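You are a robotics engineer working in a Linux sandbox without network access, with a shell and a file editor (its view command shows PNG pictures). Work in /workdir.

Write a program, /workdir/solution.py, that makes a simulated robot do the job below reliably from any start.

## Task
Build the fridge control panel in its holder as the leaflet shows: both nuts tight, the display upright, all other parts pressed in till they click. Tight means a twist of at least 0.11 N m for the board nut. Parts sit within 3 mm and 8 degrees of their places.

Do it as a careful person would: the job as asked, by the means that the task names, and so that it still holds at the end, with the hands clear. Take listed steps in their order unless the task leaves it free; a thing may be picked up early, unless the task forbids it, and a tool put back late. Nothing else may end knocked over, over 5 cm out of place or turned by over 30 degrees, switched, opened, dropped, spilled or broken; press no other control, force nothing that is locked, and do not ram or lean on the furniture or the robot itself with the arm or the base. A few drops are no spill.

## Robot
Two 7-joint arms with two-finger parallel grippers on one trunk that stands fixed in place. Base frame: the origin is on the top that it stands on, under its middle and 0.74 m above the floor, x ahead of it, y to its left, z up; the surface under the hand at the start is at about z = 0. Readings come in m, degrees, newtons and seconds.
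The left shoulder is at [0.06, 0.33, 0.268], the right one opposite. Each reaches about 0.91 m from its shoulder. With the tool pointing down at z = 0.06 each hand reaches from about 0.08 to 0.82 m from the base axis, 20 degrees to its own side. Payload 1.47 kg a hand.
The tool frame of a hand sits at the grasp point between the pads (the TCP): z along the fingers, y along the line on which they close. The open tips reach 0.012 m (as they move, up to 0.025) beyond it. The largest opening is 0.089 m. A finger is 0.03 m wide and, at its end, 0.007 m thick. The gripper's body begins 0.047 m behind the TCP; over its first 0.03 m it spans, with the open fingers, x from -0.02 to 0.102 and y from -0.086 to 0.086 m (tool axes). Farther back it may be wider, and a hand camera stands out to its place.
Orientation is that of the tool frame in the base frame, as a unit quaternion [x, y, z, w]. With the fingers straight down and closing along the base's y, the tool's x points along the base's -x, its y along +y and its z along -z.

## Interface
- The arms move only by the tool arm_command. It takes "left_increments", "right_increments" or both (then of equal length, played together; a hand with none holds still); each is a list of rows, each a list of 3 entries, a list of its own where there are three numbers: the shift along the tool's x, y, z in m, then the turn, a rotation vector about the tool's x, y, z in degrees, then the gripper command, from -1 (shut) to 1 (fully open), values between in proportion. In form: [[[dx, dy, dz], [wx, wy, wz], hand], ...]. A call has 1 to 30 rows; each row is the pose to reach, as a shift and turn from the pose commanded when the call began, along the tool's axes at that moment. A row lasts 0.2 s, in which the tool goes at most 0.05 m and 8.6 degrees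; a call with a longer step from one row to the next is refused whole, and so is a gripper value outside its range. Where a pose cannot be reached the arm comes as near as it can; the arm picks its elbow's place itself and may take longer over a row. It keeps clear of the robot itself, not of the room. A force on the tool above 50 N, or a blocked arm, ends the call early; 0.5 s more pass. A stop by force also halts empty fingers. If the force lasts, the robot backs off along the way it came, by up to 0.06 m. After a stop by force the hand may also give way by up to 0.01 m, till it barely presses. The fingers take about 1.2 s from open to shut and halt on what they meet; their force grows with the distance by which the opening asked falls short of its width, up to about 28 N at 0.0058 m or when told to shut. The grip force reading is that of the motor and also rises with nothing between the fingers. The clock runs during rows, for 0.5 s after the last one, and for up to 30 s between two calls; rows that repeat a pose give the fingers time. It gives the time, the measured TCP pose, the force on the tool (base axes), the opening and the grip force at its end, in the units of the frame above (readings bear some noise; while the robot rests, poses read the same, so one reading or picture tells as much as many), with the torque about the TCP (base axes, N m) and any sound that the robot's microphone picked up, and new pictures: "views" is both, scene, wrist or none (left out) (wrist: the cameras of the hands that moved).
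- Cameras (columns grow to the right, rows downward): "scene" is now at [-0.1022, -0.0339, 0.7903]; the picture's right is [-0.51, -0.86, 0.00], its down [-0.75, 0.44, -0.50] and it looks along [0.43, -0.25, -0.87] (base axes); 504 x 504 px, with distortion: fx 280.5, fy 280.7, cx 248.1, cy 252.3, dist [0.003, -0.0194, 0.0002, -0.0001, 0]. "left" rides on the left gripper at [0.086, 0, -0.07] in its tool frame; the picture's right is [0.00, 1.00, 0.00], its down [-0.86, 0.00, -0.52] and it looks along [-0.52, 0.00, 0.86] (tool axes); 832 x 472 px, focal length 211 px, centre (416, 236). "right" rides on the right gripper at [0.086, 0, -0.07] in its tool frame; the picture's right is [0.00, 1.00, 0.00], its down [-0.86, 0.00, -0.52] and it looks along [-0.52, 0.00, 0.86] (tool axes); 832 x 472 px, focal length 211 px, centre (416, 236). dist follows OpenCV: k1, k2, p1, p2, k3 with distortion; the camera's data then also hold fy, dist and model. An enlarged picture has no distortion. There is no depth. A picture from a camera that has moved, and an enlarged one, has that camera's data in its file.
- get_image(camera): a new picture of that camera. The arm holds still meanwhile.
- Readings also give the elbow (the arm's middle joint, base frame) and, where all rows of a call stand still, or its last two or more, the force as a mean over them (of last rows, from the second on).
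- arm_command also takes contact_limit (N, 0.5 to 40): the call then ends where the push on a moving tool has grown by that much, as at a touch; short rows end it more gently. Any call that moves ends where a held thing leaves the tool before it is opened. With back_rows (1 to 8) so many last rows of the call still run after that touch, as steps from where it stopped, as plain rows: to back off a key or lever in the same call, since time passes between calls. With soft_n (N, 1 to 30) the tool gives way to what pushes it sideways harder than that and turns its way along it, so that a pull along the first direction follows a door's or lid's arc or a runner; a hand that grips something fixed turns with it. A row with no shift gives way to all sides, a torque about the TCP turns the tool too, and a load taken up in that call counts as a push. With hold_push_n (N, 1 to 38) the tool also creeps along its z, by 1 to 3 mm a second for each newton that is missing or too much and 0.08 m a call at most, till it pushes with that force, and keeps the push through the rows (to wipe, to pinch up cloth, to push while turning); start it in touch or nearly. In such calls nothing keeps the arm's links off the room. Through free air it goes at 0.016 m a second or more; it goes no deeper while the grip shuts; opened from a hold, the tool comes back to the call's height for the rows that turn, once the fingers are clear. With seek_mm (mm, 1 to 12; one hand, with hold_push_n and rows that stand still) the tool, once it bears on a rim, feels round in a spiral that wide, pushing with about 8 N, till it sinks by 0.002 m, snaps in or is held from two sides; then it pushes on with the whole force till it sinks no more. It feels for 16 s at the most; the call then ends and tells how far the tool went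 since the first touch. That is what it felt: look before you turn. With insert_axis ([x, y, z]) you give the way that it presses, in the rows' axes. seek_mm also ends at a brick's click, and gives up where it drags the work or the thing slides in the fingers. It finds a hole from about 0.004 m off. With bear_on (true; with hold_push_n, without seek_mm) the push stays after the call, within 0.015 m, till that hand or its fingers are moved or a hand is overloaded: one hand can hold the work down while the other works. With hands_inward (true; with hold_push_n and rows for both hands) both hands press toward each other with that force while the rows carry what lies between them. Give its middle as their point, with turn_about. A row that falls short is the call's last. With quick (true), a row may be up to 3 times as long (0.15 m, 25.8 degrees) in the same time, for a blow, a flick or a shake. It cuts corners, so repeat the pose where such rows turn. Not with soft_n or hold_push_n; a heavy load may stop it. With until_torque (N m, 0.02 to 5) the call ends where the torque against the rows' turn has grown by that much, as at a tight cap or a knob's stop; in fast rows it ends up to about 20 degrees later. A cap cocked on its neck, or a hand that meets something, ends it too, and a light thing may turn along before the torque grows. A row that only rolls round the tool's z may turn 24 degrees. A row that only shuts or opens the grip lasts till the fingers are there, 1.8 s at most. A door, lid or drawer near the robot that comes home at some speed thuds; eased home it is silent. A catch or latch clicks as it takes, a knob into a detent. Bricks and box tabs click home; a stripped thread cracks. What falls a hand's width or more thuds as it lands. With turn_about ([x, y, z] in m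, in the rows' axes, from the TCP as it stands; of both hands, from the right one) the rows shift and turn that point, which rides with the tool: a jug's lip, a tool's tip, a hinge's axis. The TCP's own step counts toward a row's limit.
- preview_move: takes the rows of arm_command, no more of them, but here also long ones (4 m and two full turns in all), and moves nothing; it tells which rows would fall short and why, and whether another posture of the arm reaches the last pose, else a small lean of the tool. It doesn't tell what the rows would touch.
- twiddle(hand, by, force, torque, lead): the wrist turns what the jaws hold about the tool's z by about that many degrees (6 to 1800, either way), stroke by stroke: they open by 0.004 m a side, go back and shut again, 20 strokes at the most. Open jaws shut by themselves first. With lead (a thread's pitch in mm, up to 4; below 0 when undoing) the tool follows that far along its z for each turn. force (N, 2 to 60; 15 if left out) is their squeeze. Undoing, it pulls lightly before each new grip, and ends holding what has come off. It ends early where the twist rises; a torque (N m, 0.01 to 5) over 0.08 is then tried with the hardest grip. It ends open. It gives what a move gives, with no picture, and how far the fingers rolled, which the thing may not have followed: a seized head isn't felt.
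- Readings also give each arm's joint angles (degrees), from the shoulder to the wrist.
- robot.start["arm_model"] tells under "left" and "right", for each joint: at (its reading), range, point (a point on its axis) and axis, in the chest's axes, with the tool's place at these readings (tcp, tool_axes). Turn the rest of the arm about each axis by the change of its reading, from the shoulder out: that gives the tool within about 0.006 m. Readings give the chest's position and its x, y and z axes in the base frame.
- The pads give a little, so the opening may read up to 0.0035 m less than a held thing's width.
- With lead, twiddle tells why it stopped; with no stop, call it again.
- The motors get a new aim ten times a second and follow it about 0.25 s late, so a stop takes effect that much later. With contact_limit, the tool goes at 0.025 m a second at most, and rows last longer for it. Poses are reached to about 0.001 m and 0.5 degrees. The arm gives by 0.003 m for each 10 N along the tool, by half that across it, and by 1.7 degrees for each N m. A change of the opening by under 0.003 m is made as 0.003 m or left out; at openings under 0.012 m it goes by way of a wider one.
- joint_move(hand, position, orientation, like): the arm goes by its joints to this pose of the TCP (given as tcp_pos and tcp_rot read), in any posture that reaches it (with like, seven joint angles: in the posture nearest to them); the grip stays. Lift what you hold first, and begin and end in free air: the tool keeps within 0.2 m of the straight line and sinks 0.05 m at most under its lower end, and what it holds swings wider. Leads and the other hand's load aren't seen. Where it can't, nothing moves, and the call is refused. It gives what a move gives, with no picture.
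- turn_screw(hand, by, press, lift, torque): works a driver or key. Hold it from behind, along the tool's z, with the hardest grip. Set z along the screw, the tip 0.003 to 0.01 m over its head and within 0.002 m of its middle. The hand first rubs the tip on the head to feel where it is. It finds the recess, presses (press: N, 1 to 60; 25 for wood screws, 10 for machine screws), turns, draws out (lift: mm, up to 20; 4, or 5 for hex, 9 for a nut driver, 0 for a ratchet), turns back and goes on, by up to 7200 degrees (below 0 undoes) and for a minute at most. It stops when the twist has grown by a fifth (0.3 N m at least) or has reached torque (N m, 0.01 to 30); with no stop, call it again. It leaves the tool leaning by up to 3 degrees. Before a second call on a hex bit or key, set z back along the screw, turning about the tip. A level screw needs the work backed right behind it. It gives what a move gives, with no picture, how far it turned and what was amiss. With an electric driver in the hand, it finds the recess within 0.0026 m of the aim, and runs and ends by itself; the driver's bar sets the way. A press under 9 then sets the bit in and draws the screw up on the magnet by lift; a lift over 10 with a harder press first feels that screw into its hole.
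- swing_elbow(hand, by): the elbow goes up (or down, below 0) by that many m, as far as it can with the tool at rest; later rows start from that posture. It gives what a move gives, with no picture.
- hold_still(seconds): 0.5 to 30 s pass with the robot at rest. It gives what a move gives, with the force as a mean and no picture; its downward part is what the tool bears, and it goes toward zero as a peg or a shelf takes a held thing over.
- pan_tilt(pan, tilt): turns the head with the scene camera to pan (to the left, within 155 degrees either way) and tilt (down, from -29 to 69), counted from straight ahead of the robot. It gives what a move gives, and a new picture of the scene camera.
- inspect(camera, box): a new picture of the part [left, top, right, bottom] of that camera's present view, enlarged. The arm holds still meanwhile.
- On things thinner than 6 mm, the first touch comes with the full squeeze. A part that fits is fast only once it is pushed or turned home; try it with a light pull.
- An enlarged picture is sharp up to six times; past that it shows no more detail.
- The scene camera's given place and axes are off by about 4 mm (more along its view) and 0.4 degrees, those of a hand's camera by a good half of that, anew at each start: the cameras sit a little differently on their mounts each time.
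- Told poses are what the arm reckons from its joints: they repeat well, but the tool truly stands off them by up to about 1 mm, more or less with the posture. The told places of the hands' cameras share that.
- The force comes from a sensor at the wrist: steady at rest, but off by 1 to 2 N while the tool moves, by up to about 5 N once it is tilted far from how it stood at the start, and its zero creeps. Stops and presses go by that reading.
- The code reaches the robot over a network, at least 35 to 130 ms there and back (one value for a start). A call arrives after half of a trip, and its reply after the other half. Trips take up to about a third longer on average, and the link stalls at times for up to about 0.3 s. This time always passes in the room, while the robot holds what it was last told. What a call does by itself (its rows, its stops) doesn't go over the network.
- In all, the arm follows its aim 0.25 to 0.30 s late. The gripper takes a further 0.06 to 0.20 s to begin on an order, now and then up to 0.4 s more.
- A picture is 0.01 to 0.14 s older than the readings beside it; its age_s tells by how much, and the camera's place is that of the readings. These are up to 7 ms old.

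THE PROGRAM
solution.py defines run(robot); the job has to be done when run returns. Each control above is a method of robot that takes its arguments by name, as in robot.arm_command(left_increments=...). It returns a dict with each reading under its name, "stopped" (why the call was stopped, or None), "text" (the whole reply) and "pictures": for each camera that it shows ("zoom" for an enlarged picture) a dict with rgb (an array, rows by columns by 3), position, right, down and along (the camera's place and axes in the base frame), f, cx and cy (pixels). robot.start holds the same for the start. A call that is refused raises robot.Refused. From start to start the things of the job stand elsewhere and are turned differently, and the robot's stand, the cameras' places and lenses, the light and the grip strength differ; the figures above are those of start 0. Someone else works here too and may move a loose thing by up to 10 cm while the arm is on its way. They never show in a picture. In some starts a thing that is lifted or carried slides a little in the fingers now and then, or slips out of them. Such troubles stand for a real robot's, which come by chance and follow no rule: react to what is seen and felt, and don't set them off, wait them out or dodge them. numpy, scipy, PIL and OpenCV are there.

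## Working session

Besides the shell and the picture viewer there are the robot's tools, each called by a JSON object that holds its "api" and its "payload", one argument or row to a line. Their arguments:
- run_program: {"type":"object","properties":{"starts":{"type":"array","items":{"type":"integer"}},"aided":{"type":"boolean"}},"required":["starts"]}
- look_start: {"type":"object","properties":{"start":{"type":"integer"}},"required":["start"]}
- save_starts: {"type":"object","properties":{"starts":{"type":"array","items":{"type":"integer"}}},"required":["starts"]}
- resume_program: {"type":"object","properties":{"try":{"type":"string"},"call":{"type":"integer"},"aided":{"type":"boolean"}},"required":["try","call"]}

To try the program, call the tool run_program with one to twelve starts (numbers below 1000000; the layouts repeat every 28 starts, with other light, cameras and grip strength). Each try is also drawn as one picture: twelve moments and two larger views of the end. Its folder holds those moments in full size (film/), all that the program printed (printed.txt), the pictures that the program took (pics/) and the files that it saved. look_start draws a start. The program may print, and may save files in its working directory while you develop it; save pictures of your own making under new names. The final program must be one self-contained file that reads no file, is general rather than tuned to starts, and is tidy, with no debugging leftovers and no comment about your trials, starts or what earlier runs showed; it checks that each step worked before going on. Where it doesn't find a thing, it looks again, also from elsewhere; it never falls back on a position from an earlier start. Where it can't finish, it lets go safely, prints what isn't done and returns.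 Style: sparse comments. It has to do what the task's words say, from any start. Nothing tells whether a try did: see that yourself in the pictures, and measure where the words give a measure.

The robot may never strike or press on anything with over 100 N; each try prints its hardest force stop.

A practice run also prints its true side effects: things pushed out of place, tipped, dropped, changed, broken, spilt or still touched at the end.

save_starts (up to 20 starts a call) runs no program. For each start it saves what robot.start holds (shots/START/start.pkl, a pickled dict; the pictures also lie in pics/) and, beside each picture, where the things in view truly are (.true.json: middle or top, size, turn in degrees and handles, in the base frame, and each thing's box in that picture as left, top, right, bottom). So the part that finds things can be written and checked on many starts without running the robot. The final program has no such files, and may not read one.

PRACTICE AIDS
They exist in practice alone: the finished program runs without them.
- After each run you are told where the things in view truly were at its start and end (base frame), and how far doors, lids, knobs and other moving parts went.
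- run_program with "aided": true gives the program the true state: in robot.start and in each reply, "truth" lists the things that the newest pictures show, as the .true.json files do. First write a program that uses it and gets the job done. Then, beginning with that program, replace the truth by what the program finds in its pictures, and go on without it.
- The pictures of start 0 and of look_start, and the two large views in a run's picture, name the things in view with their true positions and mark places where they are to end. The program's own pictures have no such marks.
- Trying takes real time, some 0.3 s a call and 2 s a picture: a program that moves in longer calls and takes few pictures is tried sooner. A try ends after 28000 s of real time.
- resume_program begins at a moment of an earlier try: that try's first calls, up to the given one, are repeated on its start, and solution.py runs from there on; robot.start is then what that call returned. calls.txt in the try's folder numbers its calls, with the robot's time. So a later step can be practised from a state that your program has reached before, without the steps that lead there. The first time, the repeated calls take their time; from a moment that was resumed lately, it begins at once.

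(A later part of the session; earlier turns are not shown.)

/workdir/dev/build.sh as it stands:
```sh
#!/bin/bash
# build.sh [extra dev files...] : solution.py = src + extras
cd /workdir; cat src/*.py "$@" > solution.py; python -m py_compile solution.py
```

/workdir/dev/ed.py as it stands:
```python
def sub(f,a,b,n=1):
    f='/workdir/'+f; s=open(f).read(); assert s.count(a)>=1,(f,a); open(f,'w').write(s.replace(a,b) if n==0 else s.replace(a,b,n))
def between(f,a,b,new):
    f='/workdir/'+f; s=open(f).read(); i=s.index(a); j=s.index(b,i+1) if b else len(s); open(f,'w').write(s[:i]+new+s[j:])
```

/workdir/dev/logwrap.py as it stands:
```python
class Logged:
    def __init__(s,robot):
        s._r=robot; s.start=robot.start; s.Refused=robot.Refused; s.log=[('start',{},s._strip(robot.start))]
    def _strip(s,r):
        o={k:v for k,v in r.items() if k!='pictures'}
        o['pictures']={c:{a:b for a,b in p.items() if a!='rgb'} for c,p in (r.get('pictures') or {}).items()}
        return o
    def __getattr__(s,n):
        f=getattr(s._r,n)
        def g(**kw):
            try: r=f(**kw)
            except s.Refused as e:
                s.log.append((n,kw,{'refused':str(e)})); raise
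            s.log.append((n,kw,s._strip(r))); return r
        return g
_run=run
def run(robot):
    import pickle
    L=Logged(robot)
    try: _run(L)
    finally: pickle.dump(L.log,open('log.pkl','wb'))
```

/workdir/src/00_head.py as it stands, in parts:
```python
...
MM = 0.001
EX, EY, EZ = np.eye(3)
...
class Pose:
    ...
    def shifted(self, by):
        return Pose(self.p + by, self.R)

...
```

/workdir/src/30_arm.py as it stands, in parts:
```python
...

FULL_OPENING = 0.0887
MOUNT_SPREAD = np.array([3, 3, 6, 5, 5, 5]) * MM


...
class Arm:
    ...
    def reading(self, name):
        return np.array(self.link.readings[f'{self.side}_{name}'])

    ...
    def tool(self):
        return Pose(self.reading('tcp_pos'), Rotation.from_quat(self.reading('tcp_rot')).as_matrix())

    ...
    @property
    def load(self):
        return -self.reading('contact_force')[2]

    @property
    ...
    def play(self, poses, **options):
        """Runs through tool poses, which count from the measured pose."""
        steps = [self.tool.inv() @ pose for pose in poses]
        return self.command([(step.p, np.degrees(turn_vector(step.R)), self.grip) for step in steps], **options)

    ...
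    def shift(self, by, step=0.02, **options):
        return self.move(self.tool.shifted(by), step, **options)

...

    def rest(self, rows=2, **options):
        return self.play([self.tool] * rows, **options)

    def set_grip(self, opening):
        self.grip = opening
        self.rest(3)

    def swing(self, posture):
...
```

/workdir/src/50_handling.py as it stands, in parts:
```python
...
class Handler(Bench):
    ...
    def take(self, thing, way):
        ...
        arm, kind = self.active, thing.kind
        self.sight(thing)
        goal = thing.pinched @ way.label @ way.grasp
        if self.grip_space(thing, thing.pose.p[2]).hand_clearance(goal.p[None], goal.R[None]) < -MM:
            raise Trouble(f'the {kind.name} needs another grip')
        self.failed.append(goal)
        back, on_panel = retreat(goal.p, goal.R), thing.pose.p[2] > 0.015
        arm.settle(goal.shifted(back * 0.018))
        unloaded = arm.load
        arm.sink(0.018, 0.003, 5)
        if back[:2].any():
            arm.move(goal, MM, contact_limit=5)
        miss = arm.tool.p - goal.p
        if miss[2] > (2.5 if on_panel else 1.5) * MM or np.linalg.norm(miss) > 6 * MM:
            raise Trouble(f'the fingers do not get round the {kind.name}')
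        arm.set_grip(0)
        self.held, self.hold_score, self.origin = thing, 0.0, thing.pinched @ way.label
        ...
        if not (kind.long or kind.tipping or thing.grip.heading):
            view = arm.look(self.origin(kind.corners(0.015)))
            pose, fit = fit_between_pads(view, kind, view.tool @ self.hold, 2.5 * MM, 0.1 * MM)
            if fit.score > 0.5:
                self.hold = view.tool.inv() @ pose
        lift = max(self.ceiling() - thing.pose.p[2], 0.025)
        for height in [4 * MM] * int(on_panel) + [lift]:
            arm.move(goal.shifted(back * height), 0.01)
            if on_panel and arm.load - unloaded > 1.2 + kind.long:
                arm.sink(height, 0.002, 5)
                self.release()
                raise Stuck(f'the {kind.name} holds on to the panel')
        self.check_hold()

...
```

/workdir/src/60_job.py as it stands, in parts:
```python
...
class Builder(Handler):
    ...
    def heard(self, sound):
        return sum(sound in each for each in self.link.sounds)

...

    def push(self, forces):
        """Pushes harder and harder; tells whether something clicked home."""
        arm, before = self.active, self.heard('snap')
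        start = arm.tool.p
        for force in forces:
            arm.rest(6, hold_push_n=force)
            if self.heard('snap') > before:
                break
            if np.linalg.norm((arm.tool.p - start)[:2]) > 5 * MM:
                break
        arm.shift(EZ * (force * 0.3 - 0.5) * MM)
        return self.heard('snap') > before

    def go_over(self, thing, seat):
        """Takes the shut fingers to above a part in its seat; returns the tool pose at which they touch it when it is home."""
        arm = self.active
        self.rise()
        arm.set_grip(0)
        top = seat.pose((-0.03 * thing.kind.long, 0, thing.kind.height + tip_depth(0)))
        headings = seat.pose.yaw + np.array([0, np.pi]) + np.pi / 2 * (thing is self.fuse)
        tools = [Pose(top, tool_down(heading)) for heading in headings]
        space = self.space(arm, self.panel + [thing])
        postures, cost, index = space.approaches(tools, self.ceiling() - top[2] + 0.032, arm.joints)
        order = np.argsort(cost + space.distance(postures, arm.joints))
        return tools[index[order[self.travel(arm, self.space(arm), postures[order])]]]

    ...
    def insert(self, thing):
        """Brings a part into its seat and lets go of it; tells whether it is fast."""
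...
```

```bash
cd /workdir && python - <<'E'
import sys; sys.path.insert(0,'dev')
from ed import *
between('src/60_job.py',"    def push(self, forces):","    def go_over(",'''    def push(self, forces):
        """Pushes harder and harder, and steers against the arm's sideways sag; tells whether something clicked home."""
        arm, before = self.active, self.heard('snap')
        start, unloaded = arm.tool.p, arm.force
        aside = slant = np.zeros(3)
        for force in forces:
            arm.play([arm.tool.shifted(slant * force - aside)] * 6, hold_push_n=force)
            aside, drift = slant * force, (arm.tool.p - start) * [1, 1, 0]
            if self.heard('snap') > before or np.linalg.norm(drift) > 5 * MM:
                break
            sideways = (arm.force - unloaded) * [1, 1, 0]
            slant = np.clip((aside - drift + sideways * GIVE / 2) / force, -GIVE / 2, GIVE / 2)
        arm.shift(EZ * (force * GIVE - 0.5 * MM) - aside)
        return self.heard('snap') > before

''')
sub('src/30_arm.py',"FULL_OPENING = 0.0887\n","FULL_OPENING = 0.0887\nGIVE = 0.3 * MM  # for each newton along the tool; half of it across\n")
sub('src/30_arm.py','''    def load(self):
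        return -self.reading('contact_force')[2]
''','''    def force(self):
        return self.reading('contact_force')
''')
sub('src/30_arm.py','''    def rest(self, rows=2, **options):
        return self.play([self.tool] * rows, **options)

    def set_grip(self, opening):
        self.grip = opening
        self.rest(3)
''','''    def set_grip(self, opening):
        self.grip = opening
        self.play([self.tool] * 3)
''')
sub('src/50_handling.py',"unloaded = arm.load","unloaded = arm.force[2]")
sub('src/50_handling.py',"arm.load - unloaded > 1.2","unloaded - arm.force[2] > 1.2")
E
grep -n "\.load\b\|\.rest(" src/*.py dev/spy.py dev/smoke.py; cat dev/spy.py | cut -c1-220
```

```text
# ---- dev trace
import sys as _sys, time as _time
np.set_printoptions(precision=1,suppress=True,linewidth=200)
_TR=open('trace.txt','w'); _S={'b':None,'truth':[],'n':0,'t':0}
_NAMES={'holder':'panel back plate','board':'circuit board','cover':'panel cover','display':'number display','nut':'board nut','orange cap':'orange key cap','blue cap':'blue key cap','green cap':'green key cap'}
def _say(*a): print(f"{_S['n']:4d} t{_S['t']:.0f}",*a,file=_TR,flush=True)
def _truth(kind,pose):
    ts=[t for t in _S['truth'] if t['name']==_NAMES.get(kind.name,kind.name)]
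    if not ts: return ''
    c=pose((0,0,.013 if kind is BOARD else kind.height/2)); t=min(ts,key=lambda t:np.linalg.norm(c-t['centre']))
    ey=wrap(np.degrees(pose.yaw)-t['yaw'],360/kind.turns) if kind.turns and 'yaw' in t else 0
    return f" TRUE err{(c-t['centre'])*1e3} yaw{ey:.1f} tilt{t.get('tilt')} z{t.get('foot_top_z')}"
_call=Link.call
def _c(s,name,**k):
    _S['n']+=1
    if _S['n']>_S.get('calls',1400) or _S['t']>_S.get('secs',2600): raise SystemError('dev budget')
    try: r=_call(s,name,**k)
    except Refusal as e: _say('REFUSED',str(e)[:300]); raise
    _S['t']=r.get('time',_S['t'])
    if r.get('truth'): _S['truth']=r['truth']
    if r.get('stopped') and 'as was asked' not in r['stopped'] and 'torque grew' not in r['stopped']: _say('STOP',name,r['stopped'][:200])
    if r.get('heard'): _say('HEARD',r['heard'])
    for l in r.get('text','').split('\n'):
        if any(w in l for w in ('leant','fell short','falls short','out of reach','bumped','touched','slid','slip')): _say('TEXT',l[:200])
    return r
Link.call=_c
_fp=fit_pose
def fit_pose(views,shape,pose,*a,**k):
    p,f=_fp(views,shape,pose,*a,**k); who=_sys._getframe(1).f_code.co_name
    if who in ('measure_plate','measure_base','aim'):
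        kind=[q for q in (BOARD,COVER,FUSE,DISPLAY,RELAY,BUZZER,NUT,*CAPS) if q.shape is shape]; d=pose.step_to(p)
        _say('  fit',who,kind[0].name if kind else 'pin/plate',f's{f.score:.2f} n{f.count} d{d[:3]@Pose.flat(0,0,0,pose.yaw).R*1e3} r{np.degrees(d[3:]@Pose.flat(0,0,0,pose.yaw).R)}',_truth(kind[0],p) if kind else '')
    return p,f
def _wrap(cls,name,show):
    f=getattr(cls,name)
    def g(s,*a,**k):
        try: r=f(s,*a,**k)
        except Exception as e:
            if not getattr(e,'_said',0): e._said=1; _say('RAISE',name,type(e).__name__,e)
            raise
        if show: _say(name,show(s,r,*a))
        return r
    setattr(cls,name,g)
_bf=best_fit
def _form(k): return ('','/lying','/inverted')[FORMS[k.name].index(k)] if k.name in FORMS else ''
def best_fit(views,guesses,slack):
    kind,p,f=_bf(views,guesses,slack); who=_sys._getframe(1).f_code.co_name
    if who not in('find','find_near'): _say('  best',who,kind.name+_form(kind),f's{f.score:.2f} m{f.share(MARK):.2f} n{f.count} d{(p.p-guesses[0][1].p)*1e3} tilt{np.degrees(p.tilt):.1f}',_truth(kind,p))
    return kind,p,f
_rf=refine
def refine(views,kind,pose,slack):
    p,f=_rf(views,kind,pose,slack)
    if _sys._getframe(1).f_code.co_name in('confirm','fell_home','centre_fuse'): _say('  refine',kind.name,f's{f.score:.2f} n{f.count} d{(p.p-pose.p)*1e3} tilt{np.degrees(p.tilt):.1f}',_truth(kind,p))
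    return p,f
_wrap(Bench,'survey',lambda s,r:' '.join(f"{t.kind.name}{t.pose.p*1e3 if t.pose else None}" for t in s.things)+f' wall{s.wall:.3f} leaflet{s.leaflet.p*1e3}')
_wrap(Bench,'search',lambda s,r,t,*a:f'{t.kind.name}{_form(t.kind)} {t.pose.p*1e3}'+_truth(t.kind,t.pose))
_wrap(Handler,'take',lambda s,r,t,*a:f'== {t.kind.name} {s.active.side} g{t.grip.along},{t.grip.heading},{t.grip.spare} o{s.active.opening*1e3:.1f} lean{180-np.degrees(s.active.tool.tilt):.0f} q{np.degrees(s.active.joint
_wrap(Handler,'put_down',lambda s,r,*a:'')
_wrap(Handler,'recover',None)
_wrap(Builder,'touch',lambda s,r,*a:f'{r*1e3:.1f}')
_wrap(Builder,'push',lambda s,r,*a:f"{r} {a}")
_wrap(Builder,'screw',lambda s,r,*a:f"{r}")
_wrap(Builder,'fit',None)
_wrap(Builder,'measure_hold',lambda s,r,*a:f'{s.held.kind.name} s{s.hold_score:.2f} hold{s.hold.p*1e3}'+_truth(s.held.kind,r))
_ex=Bench.examine; _EX=[]
def _examine(s,t,near,radius=.04):
    import pickle
    known=[(i,FORMS[o.kind.name].index(o.kind) if o.kind.name in FORMS else 0,o.pose and (o.pose.p,o.pose.R),o.fitted,o.strayed) for i,o in enumerate(s.things)]
    t0=_time.process_time(); r=_ex(s,t,near,radius); _EX.append((_S['n'],s.things.index(t),(near.p,near.R),radius,known)); pickle.dump(_EX,open('ex.pkl','wb'))
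    _say('examine',radius,f'{_time.process_time()-t0:.0f}s',f'{t.kind.name}{_form(t.kind)} {t.pose.p*1e3}'+_truth(t.kind,t.pose) if r else 'NO'+_truth(t.kind,near)); return r
Bench.examine=_examine
def print(*a,file=None,flush=None,_p=print):
    _p(*a,file=file or (_TR if 'again' in str(a[0]) else None),flush=True)
_wrap(Builder,'fell_home',lambda s,r,t:r)
_wrap(Handler,'tip_over',lambda s,r,t:_form(t.kind))
_wrap(Builder,'build',None)
_wrap(Arm,'sink',lambda s,r,*a:f"{r*1e3:.1f} of {a[0]*1e3:.0f} F{s.reading('contact_force')}")
_st=Builder.stroke
def _stroke(s,end,pace,torque,*a):
    sweep=SWEEP; r=_st(s,end,pace,torque,*a); b=_S.get('turn',0); _S['turn']=b+sweep; m=s.active.reading('moment')[2]; z=''
    if _S['truth'] and (r or pace<5 or b//1000!=(b+sweep)//1000):
        s.active.look(s.active.tool(NUT.corners(.02))); z=min((t for t in _S['truth'] if t['name']=='board nut'),key=lambda t:np.linalg.norm(s.active.tool.p-t['centre']),default={}); z=(z.get('foot_top_z'),z.get('tilt'),
    if r or pace<5 or z: _say('stroke',pace,torque,r,'sum',_S['turn'],'Mz',m,z)
    return r
Builder.stroke=_stroke
_sc=Builder.screw
def _screw(s,*a): _S['turn']=0; return _sc(s,*a)
Builder.screw=_screw
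```

```bash
cd /workdir && cat src/20_kinematics.py src/25_space.py
```

```text
# ---------------------------------------------------------------- the arms' reach and their clearance

ARM_BALLS = np.array([  # link, centre from the shoulder with all joints at zero, radius
    (0, 0, 0, -.262, .063), (0, 0, 0, -.23, .06), (0, 0, 0, -.185, .056), (0, 0, 0, -.13, .052), (1, 0, 0, -.07, .052), (1, 0, 0, 0, .058),
    (1, 0, .04, 0, .055), (2, 0, .09, 0, .052), (2, 0, .1, .06, .042), (2, 0, .09, .12, .048), (2, 0, .04, .125, .052),
    (2, 0, 0, .135, .055), (2, 0, 0, .185, .048), (3, 0, 0, .235, .048), (3, 0, 0, .293, .05),
    (3, .0525, 0, .293, .053), (3, .0525, -.04, .293, .05), (4, .0525, -.068, .293, .052), (4, .02, -.072, .345, .046),
    (4, -.025, -.068, .4, .052), (4, -.025, -.035, .405, .05), (4, -.025, 0, .405, .053), (4, -.025, 0, .46, .043),
    (5, -.025, 0, .51, .043), (5, -.025, -.02, .555, .043), (5, -.025, -.05, .595, .037), (5, -.025, -.05, .6355, .045),
    (6, -.025, 0, .6355, .045), (6, -.065, 0, .6355, .046), (6, -.101, 0, .635, .046), (6, -.101, 0, .67, .043)])
HAND_BALLS = np.array([  # in the tool frame
    (0, 0, -.17, .052), (0, 0, -.13, .042), (0, .018, -.095, .036), (0, -.018, -.095, .036), (0, .027, -.065, .024),
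    (0, -.027, -.065, .024), (0, 0, -.065, .024), (-.043, 0, -.099, .027), (.091, 0, -.082, .021), (.06, 0, -.102, .012)])
BODY = len(HAND_BALLS) + 6
FEET = np.array([(.07, .33, .062, .066), (.07, -.33, .062, .066)])  # the room that the robot keeps round the arms' feet


def tip_depth(opening):
    """How far the finger tips reach beyond the TCP."""
    return np.sqrt(0.055 ** 2 - ((opening - 0.018) / 2) ** 2) - 0.0299


def hand_balls(opening):
    """The hand's body, which makes up the first BODY balls, and its fingers."""
    knuckle = [(0, .011, -.046, .013), (0, .022, -.057, .013), (0, .03, -.068, .013)]
    finger = [(x, .0035, -z, .0035) for x in (-.0115, -.0033, .005, .0132) for z in (.0035, .009)]
    finger += [(x, .0055, -z, .0055) for x in (-.0095, .001, .0112) for z in (.016, .024, .032)]
    parts = [np.array(part) + [0, opening / 2, tip_depth(opening), 0] for part in (knuckle, finger)]
    return np.vstack([HAND_BALLS] + [part * [1, side, 1, 1] for part in parts for side in (1, -1)])


def retreat(position, rotation):
    """The way back from tool poses for each unit of height: straight up, but along the fingers by the foot of an arm."""
    near = np.linalg.norm(position[..., None, :2] - FEET[:, :2], axis=-1).min(-1, keepdims=True) < 0.13
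    return EZ - near * rotation[..., 2] * [1, 1, 0]


def tool_down(yaw, lean=(0, 0)):
    """Fingers down and closing along the heading yaw + 90 degrees; the camera lies toward yaw.

    lean: by how much the wrist leans toward the base's x and y, in radians.
    """
    return turn([-lean[1], lean[0], 0]) @ turn(EZ * yaw) @ np.diag([1.0, -1, -1])


class Chain:
    """Kinematics of one arm, for many postures at once."""

    def __init__(self, start, side):
        model = start['arm_model'][side]
        chest = Pose(start['chest position'], np.array(start['chest axes']).T)
        self.points, self.axes = chest(model['point']), unit(np.array(model['axis']) @ chest.R.T)
        self.tool = chest @ Pose(model['tcp'], Rotation.from_matrix(np.array(model['tool_axes']).T).as_matrix())
        self.limits = np.radians(model['range']).T + [[0.04], [-0.04]]
        self.limits[1, 3] += 0.03
        self.zero = np.radians(model['at'])
        R, p = (v[0] for v in self.links(np.zeros((1, 7))))
        self.shoulder = self.points[1]
        self.link = ARM_BALLS[:, 0].astype(int)
        self.centres = np.einsum('nji,nj->ni', R[self.link], self.shoulder + ARM_BALLS[:, 1:4] - p[self.link])

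    def links(self, q):
        turns = turn(((q - self.zero)[..., None] * self.axes).reshape(-1, 3)).reshape(len(q), 7, 3, 3)
        R, p = np.empty((len(q), 8, 3, 3)), np.zeros((len(q), 8, 3))
        R[:, 0] = np.eye(3)
        for j, point in enumerate(self.points):
            R[:, j + 1] = R[:, j] @ turns[:, j]
            p[:, j + 1] = p[:, j] + R[:, j] @ point - R[:, j + 1] @ point
        return R, p

    def tcp(self, q):
        R, p = self.links(q)
        return R[:, 7] @ self.tool.p + p[:, 7], R[:, 7] @ self.tool.R

    def balls(self, q):
        R, p = self.links(q)
        centres = np.einsum('knij,nj->kni', R[:, self.link], self.centres) + p[:, self.link]
        return np.concatenate([centres, np.broadcast_to(ARM_BALLS[:, 4:], (len(q), len(self.link), 1))], 2)

    def reach(self, q, position, rotation, rounds=4):
        """Postures near q for the tool poses, what they miss by, and the way in which the elbow is free."""
        for count in range(rounds + 1):
            R, p = self.links(q)
            tcp = R[:, 7] @ self.tool.p + p[:, 7]
            miss = np.c_[position - tcp, 0.3 * turn_vector(rotation @ (R[:, 7] @ self.tool.R).transpose(0, 2, 1))]
            axes = np.einsum('knij,nj->kni', R[:, :7], self.axes)
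            points = np.einsum('knij,nj->kni', R[:, :7], self.points) + p[:, :7]
            rates = np.concatenate([np.cross(axes, tcp[:, None] - points), 0.3 * axes], 2)
            if count == rounds:
                return q, np.linalg.norm(miss, axis=1), np.linalg.svd(rates)[0][:, :, 6]
            step = (rates @ np.linalg.solve(rates.transpose(0, 2, 1) @ rates + 2e-5 * np.eye(6), miss[..., None]))[..., 0]
            q = np.clip(q + step * 0.5 / np.maximum(np.abs(step).max(1, keepdims=True), 0.5), *self.limits)


@dataclass
class Block:
    """A box to keep clear of."""
    pose: Pose
    half: np.ndarray

    @staticmethod
    def between(low, high, frame=Pose()):
        return Block(frame @ Pose(np.add(low, high) / 2), np.subtract(high, low) / 2)

    def balls(self, radius):
        counts = np.ceil(self.half / radius).astype(int)
        axes = [np.linspace(-1, 1, n + (n > 1)) * max(h - radius, 0) for h, n in zip(self.half, counts)]
        centres = self.pose(list(itertools.product(*axes)))
        return np.c_[centres, np.full(len(centres), radius)]

    def screen(self):
        length, width, height = self.half / MM
        return Shape().solid(rectangle(0, 0, 2 * length, 2 * width), -height, height), self.pose


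STAND = [  # the camera's pole, its foot and the plate that juts out from it
    Block.between((-0.15, -0.04, 0), (0.01, 0.04, 0.9)), Block.between((-0.05, -0.045, 0), (0.043, 0.045, 0.085)),
    Block.between((0, -0.027, 0.085), (0.075, 0.027, 0.11))]


def block_gaps(balls, blocks):
    """For each ball, its gap to the nearest block."""
    flat = balls.reshape(-1, 4)
    low, high = flat[:, :3].min(0), flat[:, :3].max(0)
    gaps = np.full(len(flat), 0.2)
    for block in blocks:
        extent = np.abs(block.pose.R) @ block.half + 0.12
        if (block.pose.p + extent > low).all() and (block.pose.p - extent < high).all():
            beyond = np.abs((flat[:, :3] - block.pose.p) @ block.pose.R) - block.half
            outside = np.maximum(beyond, 0)
            distance = np.sqrt(np.einsum('ij,ij->i', outside, outside))
            inside = distance == 0
            distance[inside] = beyond[inside].max(1)
            gaps = np.minimum(gaps, distance - flat[:, 3])
    return gaps.reshape(balls.shape[:-1])


def ball_gaps(a, b):
    products = a[..., :3] @ np.swapaxes(b[..., :3], -1, -2)
    squares = (a[..., :3] ** 2).sum(-1)[..., None] + (b[..., :3] ** 2).sum(-1)[..., None, :] - 2 * products
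    return (np.sqrt(np.maximum(squares, 0)) - a[..., 3:] - b[..., None, :, 3]).min((-1, -2))


class Space:
    """The free space of one arm with a given hand opening and load."""
    WEIGHTS = np.array([1, 1, 0.8, 0.8, 0.5, 0.5, 0.2])

    def __init__(self, chain, room, things, other, opening, load=None, air=0.0):
        self.chain, self.room, self.things, self.other, self.air = chain, room, things, other, air
        self.hand = hand_balls(opening) if load is None else np.vstack([hand_balls(opening), load])
        self.barred = []  # postures on ways that the robot has refused, and how far to keep from them
        self.margin = np.where(np.arange(len(self.hand)) < BODY, 0.006, 0.0025)

    def hand_at(self, position, rotation):
        centres = np.einsum('kij,nj->kni', rotation, self.hand[:, :3]) + position[:, None]
        return np.concatenate([centres, np.broadcast_to(self.hand[:, 3:], (*centres.shape[:2], 1))], 2)

    def hand_clearance(self, position, rotation):
        hand = self.hand_at(position, rotation)
        return (block_gaps(hand, self.room + self.things) - self.margin).min(1) - self.air

    def arm_clearance(self, q):
        arm, hand, link = self.chain.balls(q), self.hand_at(*self.chain.tcp(q)), self.chain.link
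        body = hand[:, :BODY]
        return np.min([block_gaps(arm[:, link >= 2], self.room).min(1) - 0.014 - 0.008 * np.minimum(q[:, 2] ** 2, 3),
                       ball_gaps(np.concatenate([arm, body], 1), self.other) - 0.022,
                       ball_gaps(hand, self.other) - 0.004 - self.air,
                       ball_gaps(hand, arm[:, link <= 3]) - 0.004 - self.air,
                       ball_gaps(body, arm[:, link <= 3]) - 0.022,
                       ball_gaps(hand, FEET) - 0.004,
                       ball_gaps(body, FEET) - 0.02,
                       ball_gaps(arm[:, link >= 5], arm[:, link <= 2]) - 0.022,
                       ball_gaps(arm[:, link == 4], arm[:, link <= 1]) - 0.008,
                       ball_gaps(body, arm[:, link == 4]) - 0.008], 0)

    def clearance(self, q):
        gaps = [0.1 * (self.distance(q, posture) - radius) for posture, radius in self.barred]
        return np.min([self.arm_clearance(q), self.hand_clearance(*self.chain.tcp(q)), *gaps], 0)

    def strain(self, q):
        """How awkward postures are: near things, near joint limits, or with the elbow far out."""
        slack = np.minimum(q - self.chain.limits[0], self.chain.limits[1] - q)
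        return ((np.maximum(0.03 - self.arm_clearance(q), 0) / 0.02) ** 2
                + (np.maximum(0.3 - slack, 0) ** 2).sum(1) * 6 + 0.1 * np.sin(q[:, 4]) ** 2 + 0.08 * q[:, 2] ** 2)

    def eased(self, q, position, rotation, steps=(0.12,)):
        """Postures for the tool poses near q, with the elbow swung to where it has more room."""
        q, miss, free = self.chain.reach(q, position, rotation)
        for step in steps:
            tries = np.clip(q + np.array([0, step, -step])[:, None, None] * free, *self.chain.limits).reshape(-1, 7)
            tries, miss, free = self.chain.reach(tries, np.tile(position, (3, 1)), np.tile(rotation, (3, 1, 1)), 2)
            best = (self.strain(tries) + 2000 * miss).reshape(3, -1).argmin(0) * len(q) + np.arange(len(q))
            q, miss, free = tries[best], miss[best], free[best]
        return q, miss < 0.3 * MM

    def postures(self, poses, near):
        """Sound postures for the tool poses, and the index of the pose that each one reaches."""
        chain, none = self.chain, (np.zeros((0, 7)), np.zeros(0, int))
        position, rotation = np.array([pose.p for pose in poses]), np.array([pose.R for pose in poses])
        index = np.flatnonzero(self.hand_clearance(position, rotation) > 0) if poses else []
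        if not len(index):
            return none
        seeds = [(out, lean, -out, 2.3, roll, pitch, 0)
                 for out, lean in ((0, 0), (-1, 0.4), (1, 0.4), (-1, -0.5), (1, -0.5))
                 for roll, pitch in ((0, 0.7), (2.6, -0.5), (-2.6, -0.5))]
        q, index = np.tile(np.vstack([seeds, near]), (len(index), 1)), np.repeat(index, len(seeds) + 1)
        position, rotation = position[index], rotation[index]
        offset = position - chain.shoulder
        q[:, 0] += np.arctan2(offset[:, 1], offset[:, 0]) * chain.axes[0, 2]
        q[len(seeds)::len(seeds) + 1] = near
        for rounds in (0, 3, 3):
            q = chain.reach(q, position, rotation, rounds)[0]
            left = chain.tcp(q)[1].transpose(0, 2, 1) @ rotation
            roll = np.arctan2(left[:, 1, 0] - left[:, 0, 1], left[:, 0, 0] + left[:, 1, 1])
            q[:, 6] = np.clip(wrap(q[:, 6] + roll * np.sign(chain.axes[6] @ chain.tool.R[:, 2])), *chain.limits[:, 6])
        q, miss, _ = chain.reach(q, position, rotation, 6)
        near_enough = miss < 0.01
        if not near_enough.any():
            return none
        q, reached = self.eased(q[near_enough], position[near_enough], rotation[near_enough], (0.3, 0.3, 0.15))
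        sound = reached & (self.clearance(q) > 0)
        return q[sound], index[near_enough][sound]

    def can_roll(self, q, angle):
        """Whether the wrist can roll both ways by an angle."""
        free = np.abs(q[:, 6]) + angle < self.chain.limits[1, 6]
        for share in (-1, -0.6, 0.6, 1):
            free &= self.clearance(q + np.eye(7)[6] * angle * share) > 0
        return free

    def approaches(self, poses, height, near, roll=0.0):
        """Postures from which the hand can sink by height onto tool poses, their strain, and the poses' indices."""
        q, index = self.postures(poses, near)
        if not len(q):
            return q, np.zeros(0), index
        strain, sound = self.strain(q), self.can_roll(q, roll)
        position, rotation = self.chain.tcp(q)
        for share in (1 / 3, 2 / 3, 1):
            before = q
            q, miss, _ = self.chain.reach(q, position + retreat(position, rotation) * height * share, rotation)
            sound &= (miss < 0.3 * MM) & (self.clearance(q) > 0) & (np.abs(q - before)[:, :3].max(1) < 2.5 * height)
        return q[sound], np.maximum(strain, self.strain(q))[sound], index[sound]

    def distance(self, a, b):
        return np.linalg.norm((a - b) * self.WEIGHTS, axis=-1)

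    def passable(self, a, b, least=0.0):
        count = int(self.distance(a, b) / 0.025) + 2
        q = a + np.linspace(0, 1, count + 1)[1:, None] * (b - a)
        return all(self.clearance(part).min() >= least for part in (q[::-6], q))

    def waypoints(self, start, goal):
        """Postures with the hand on and above the straight line between two postures."""
        share, rise = (v.reshape(-1, 1) for v in np.meshgrid(np.linspace(0, 1, 5), (0, 0.02, 0.06, 0.14)))
        ends = self.chain.tcp(np.array([start, goal]))[0]
        q = start + share * (goal - start)
        q, reached = self.eased(q, ends[0] + share * (ends[1] - ends[0]) + rise * EZ, self.chain.tcp(q)[1], (0.2, 0.1))
        return q[reached & (self.clearance(q) > 0)]

    def route(self, start, goal, generator):
        """Postures from start to goal with free straight joint moves between them, or None."""
        least = min(0.0, self.clearance(np.array([start, goal])).min() - 0.5 * MM)
        if self.passable(start, goal, least):
            return [goal]
        nodes = np.vstack([start, goal, self.waypoints(start, goal)])
        blocked, free = {(0, 1)}, set()
        for scatter in (0, 0.1, 0.2, 0.35, 0.5, 0.8):
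            share = np.clip(generator.uniform(-0.2, 1.2, (200, 1)), 0, 1)
            fresh = start + share * (goal - start) + generator.normal(0, scatter, (200, 7))
            fresh = np.clip(fresh, *self.chain.limits)
            nodes = np.vstack([nodes, fresh[self.clearance(fresh) > 0.008][:60 if scatter else 0]])
            lengths = self.distance(nodes[:, None], nodes) + 0.15
            for _ in range(40):
                for i, j in blocked:
                    lengths[i, j] = lengths[j, i] = 0
                before = dijkstra(lengths ** 1.3, indices=1, return_predecessors=True)[1]
                if before[0] < 0:
                    break
                path = [0]
                while path[-1] != 1:
                    path.append(before[path[-1]])
                for edge in zip(path, path[1:]):
                    if edge not in free and not self.passable(*nodes[list(edge)], least if min(edge) < 2 else 0.0):
                        blocked.add(edge)
                        break
                    free.add(edge)
                else:
                    return list(nodes[path[1:]])
        return None
```

```bash
cd /workdir && bash dev/build.sh && timeout 500 python dev/smoke.py 0 2>&1 | tail -5; bash dev/build.sh dev/spy.py dev/logwrap.py
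```

```text
0 no nut
0 done 26
```

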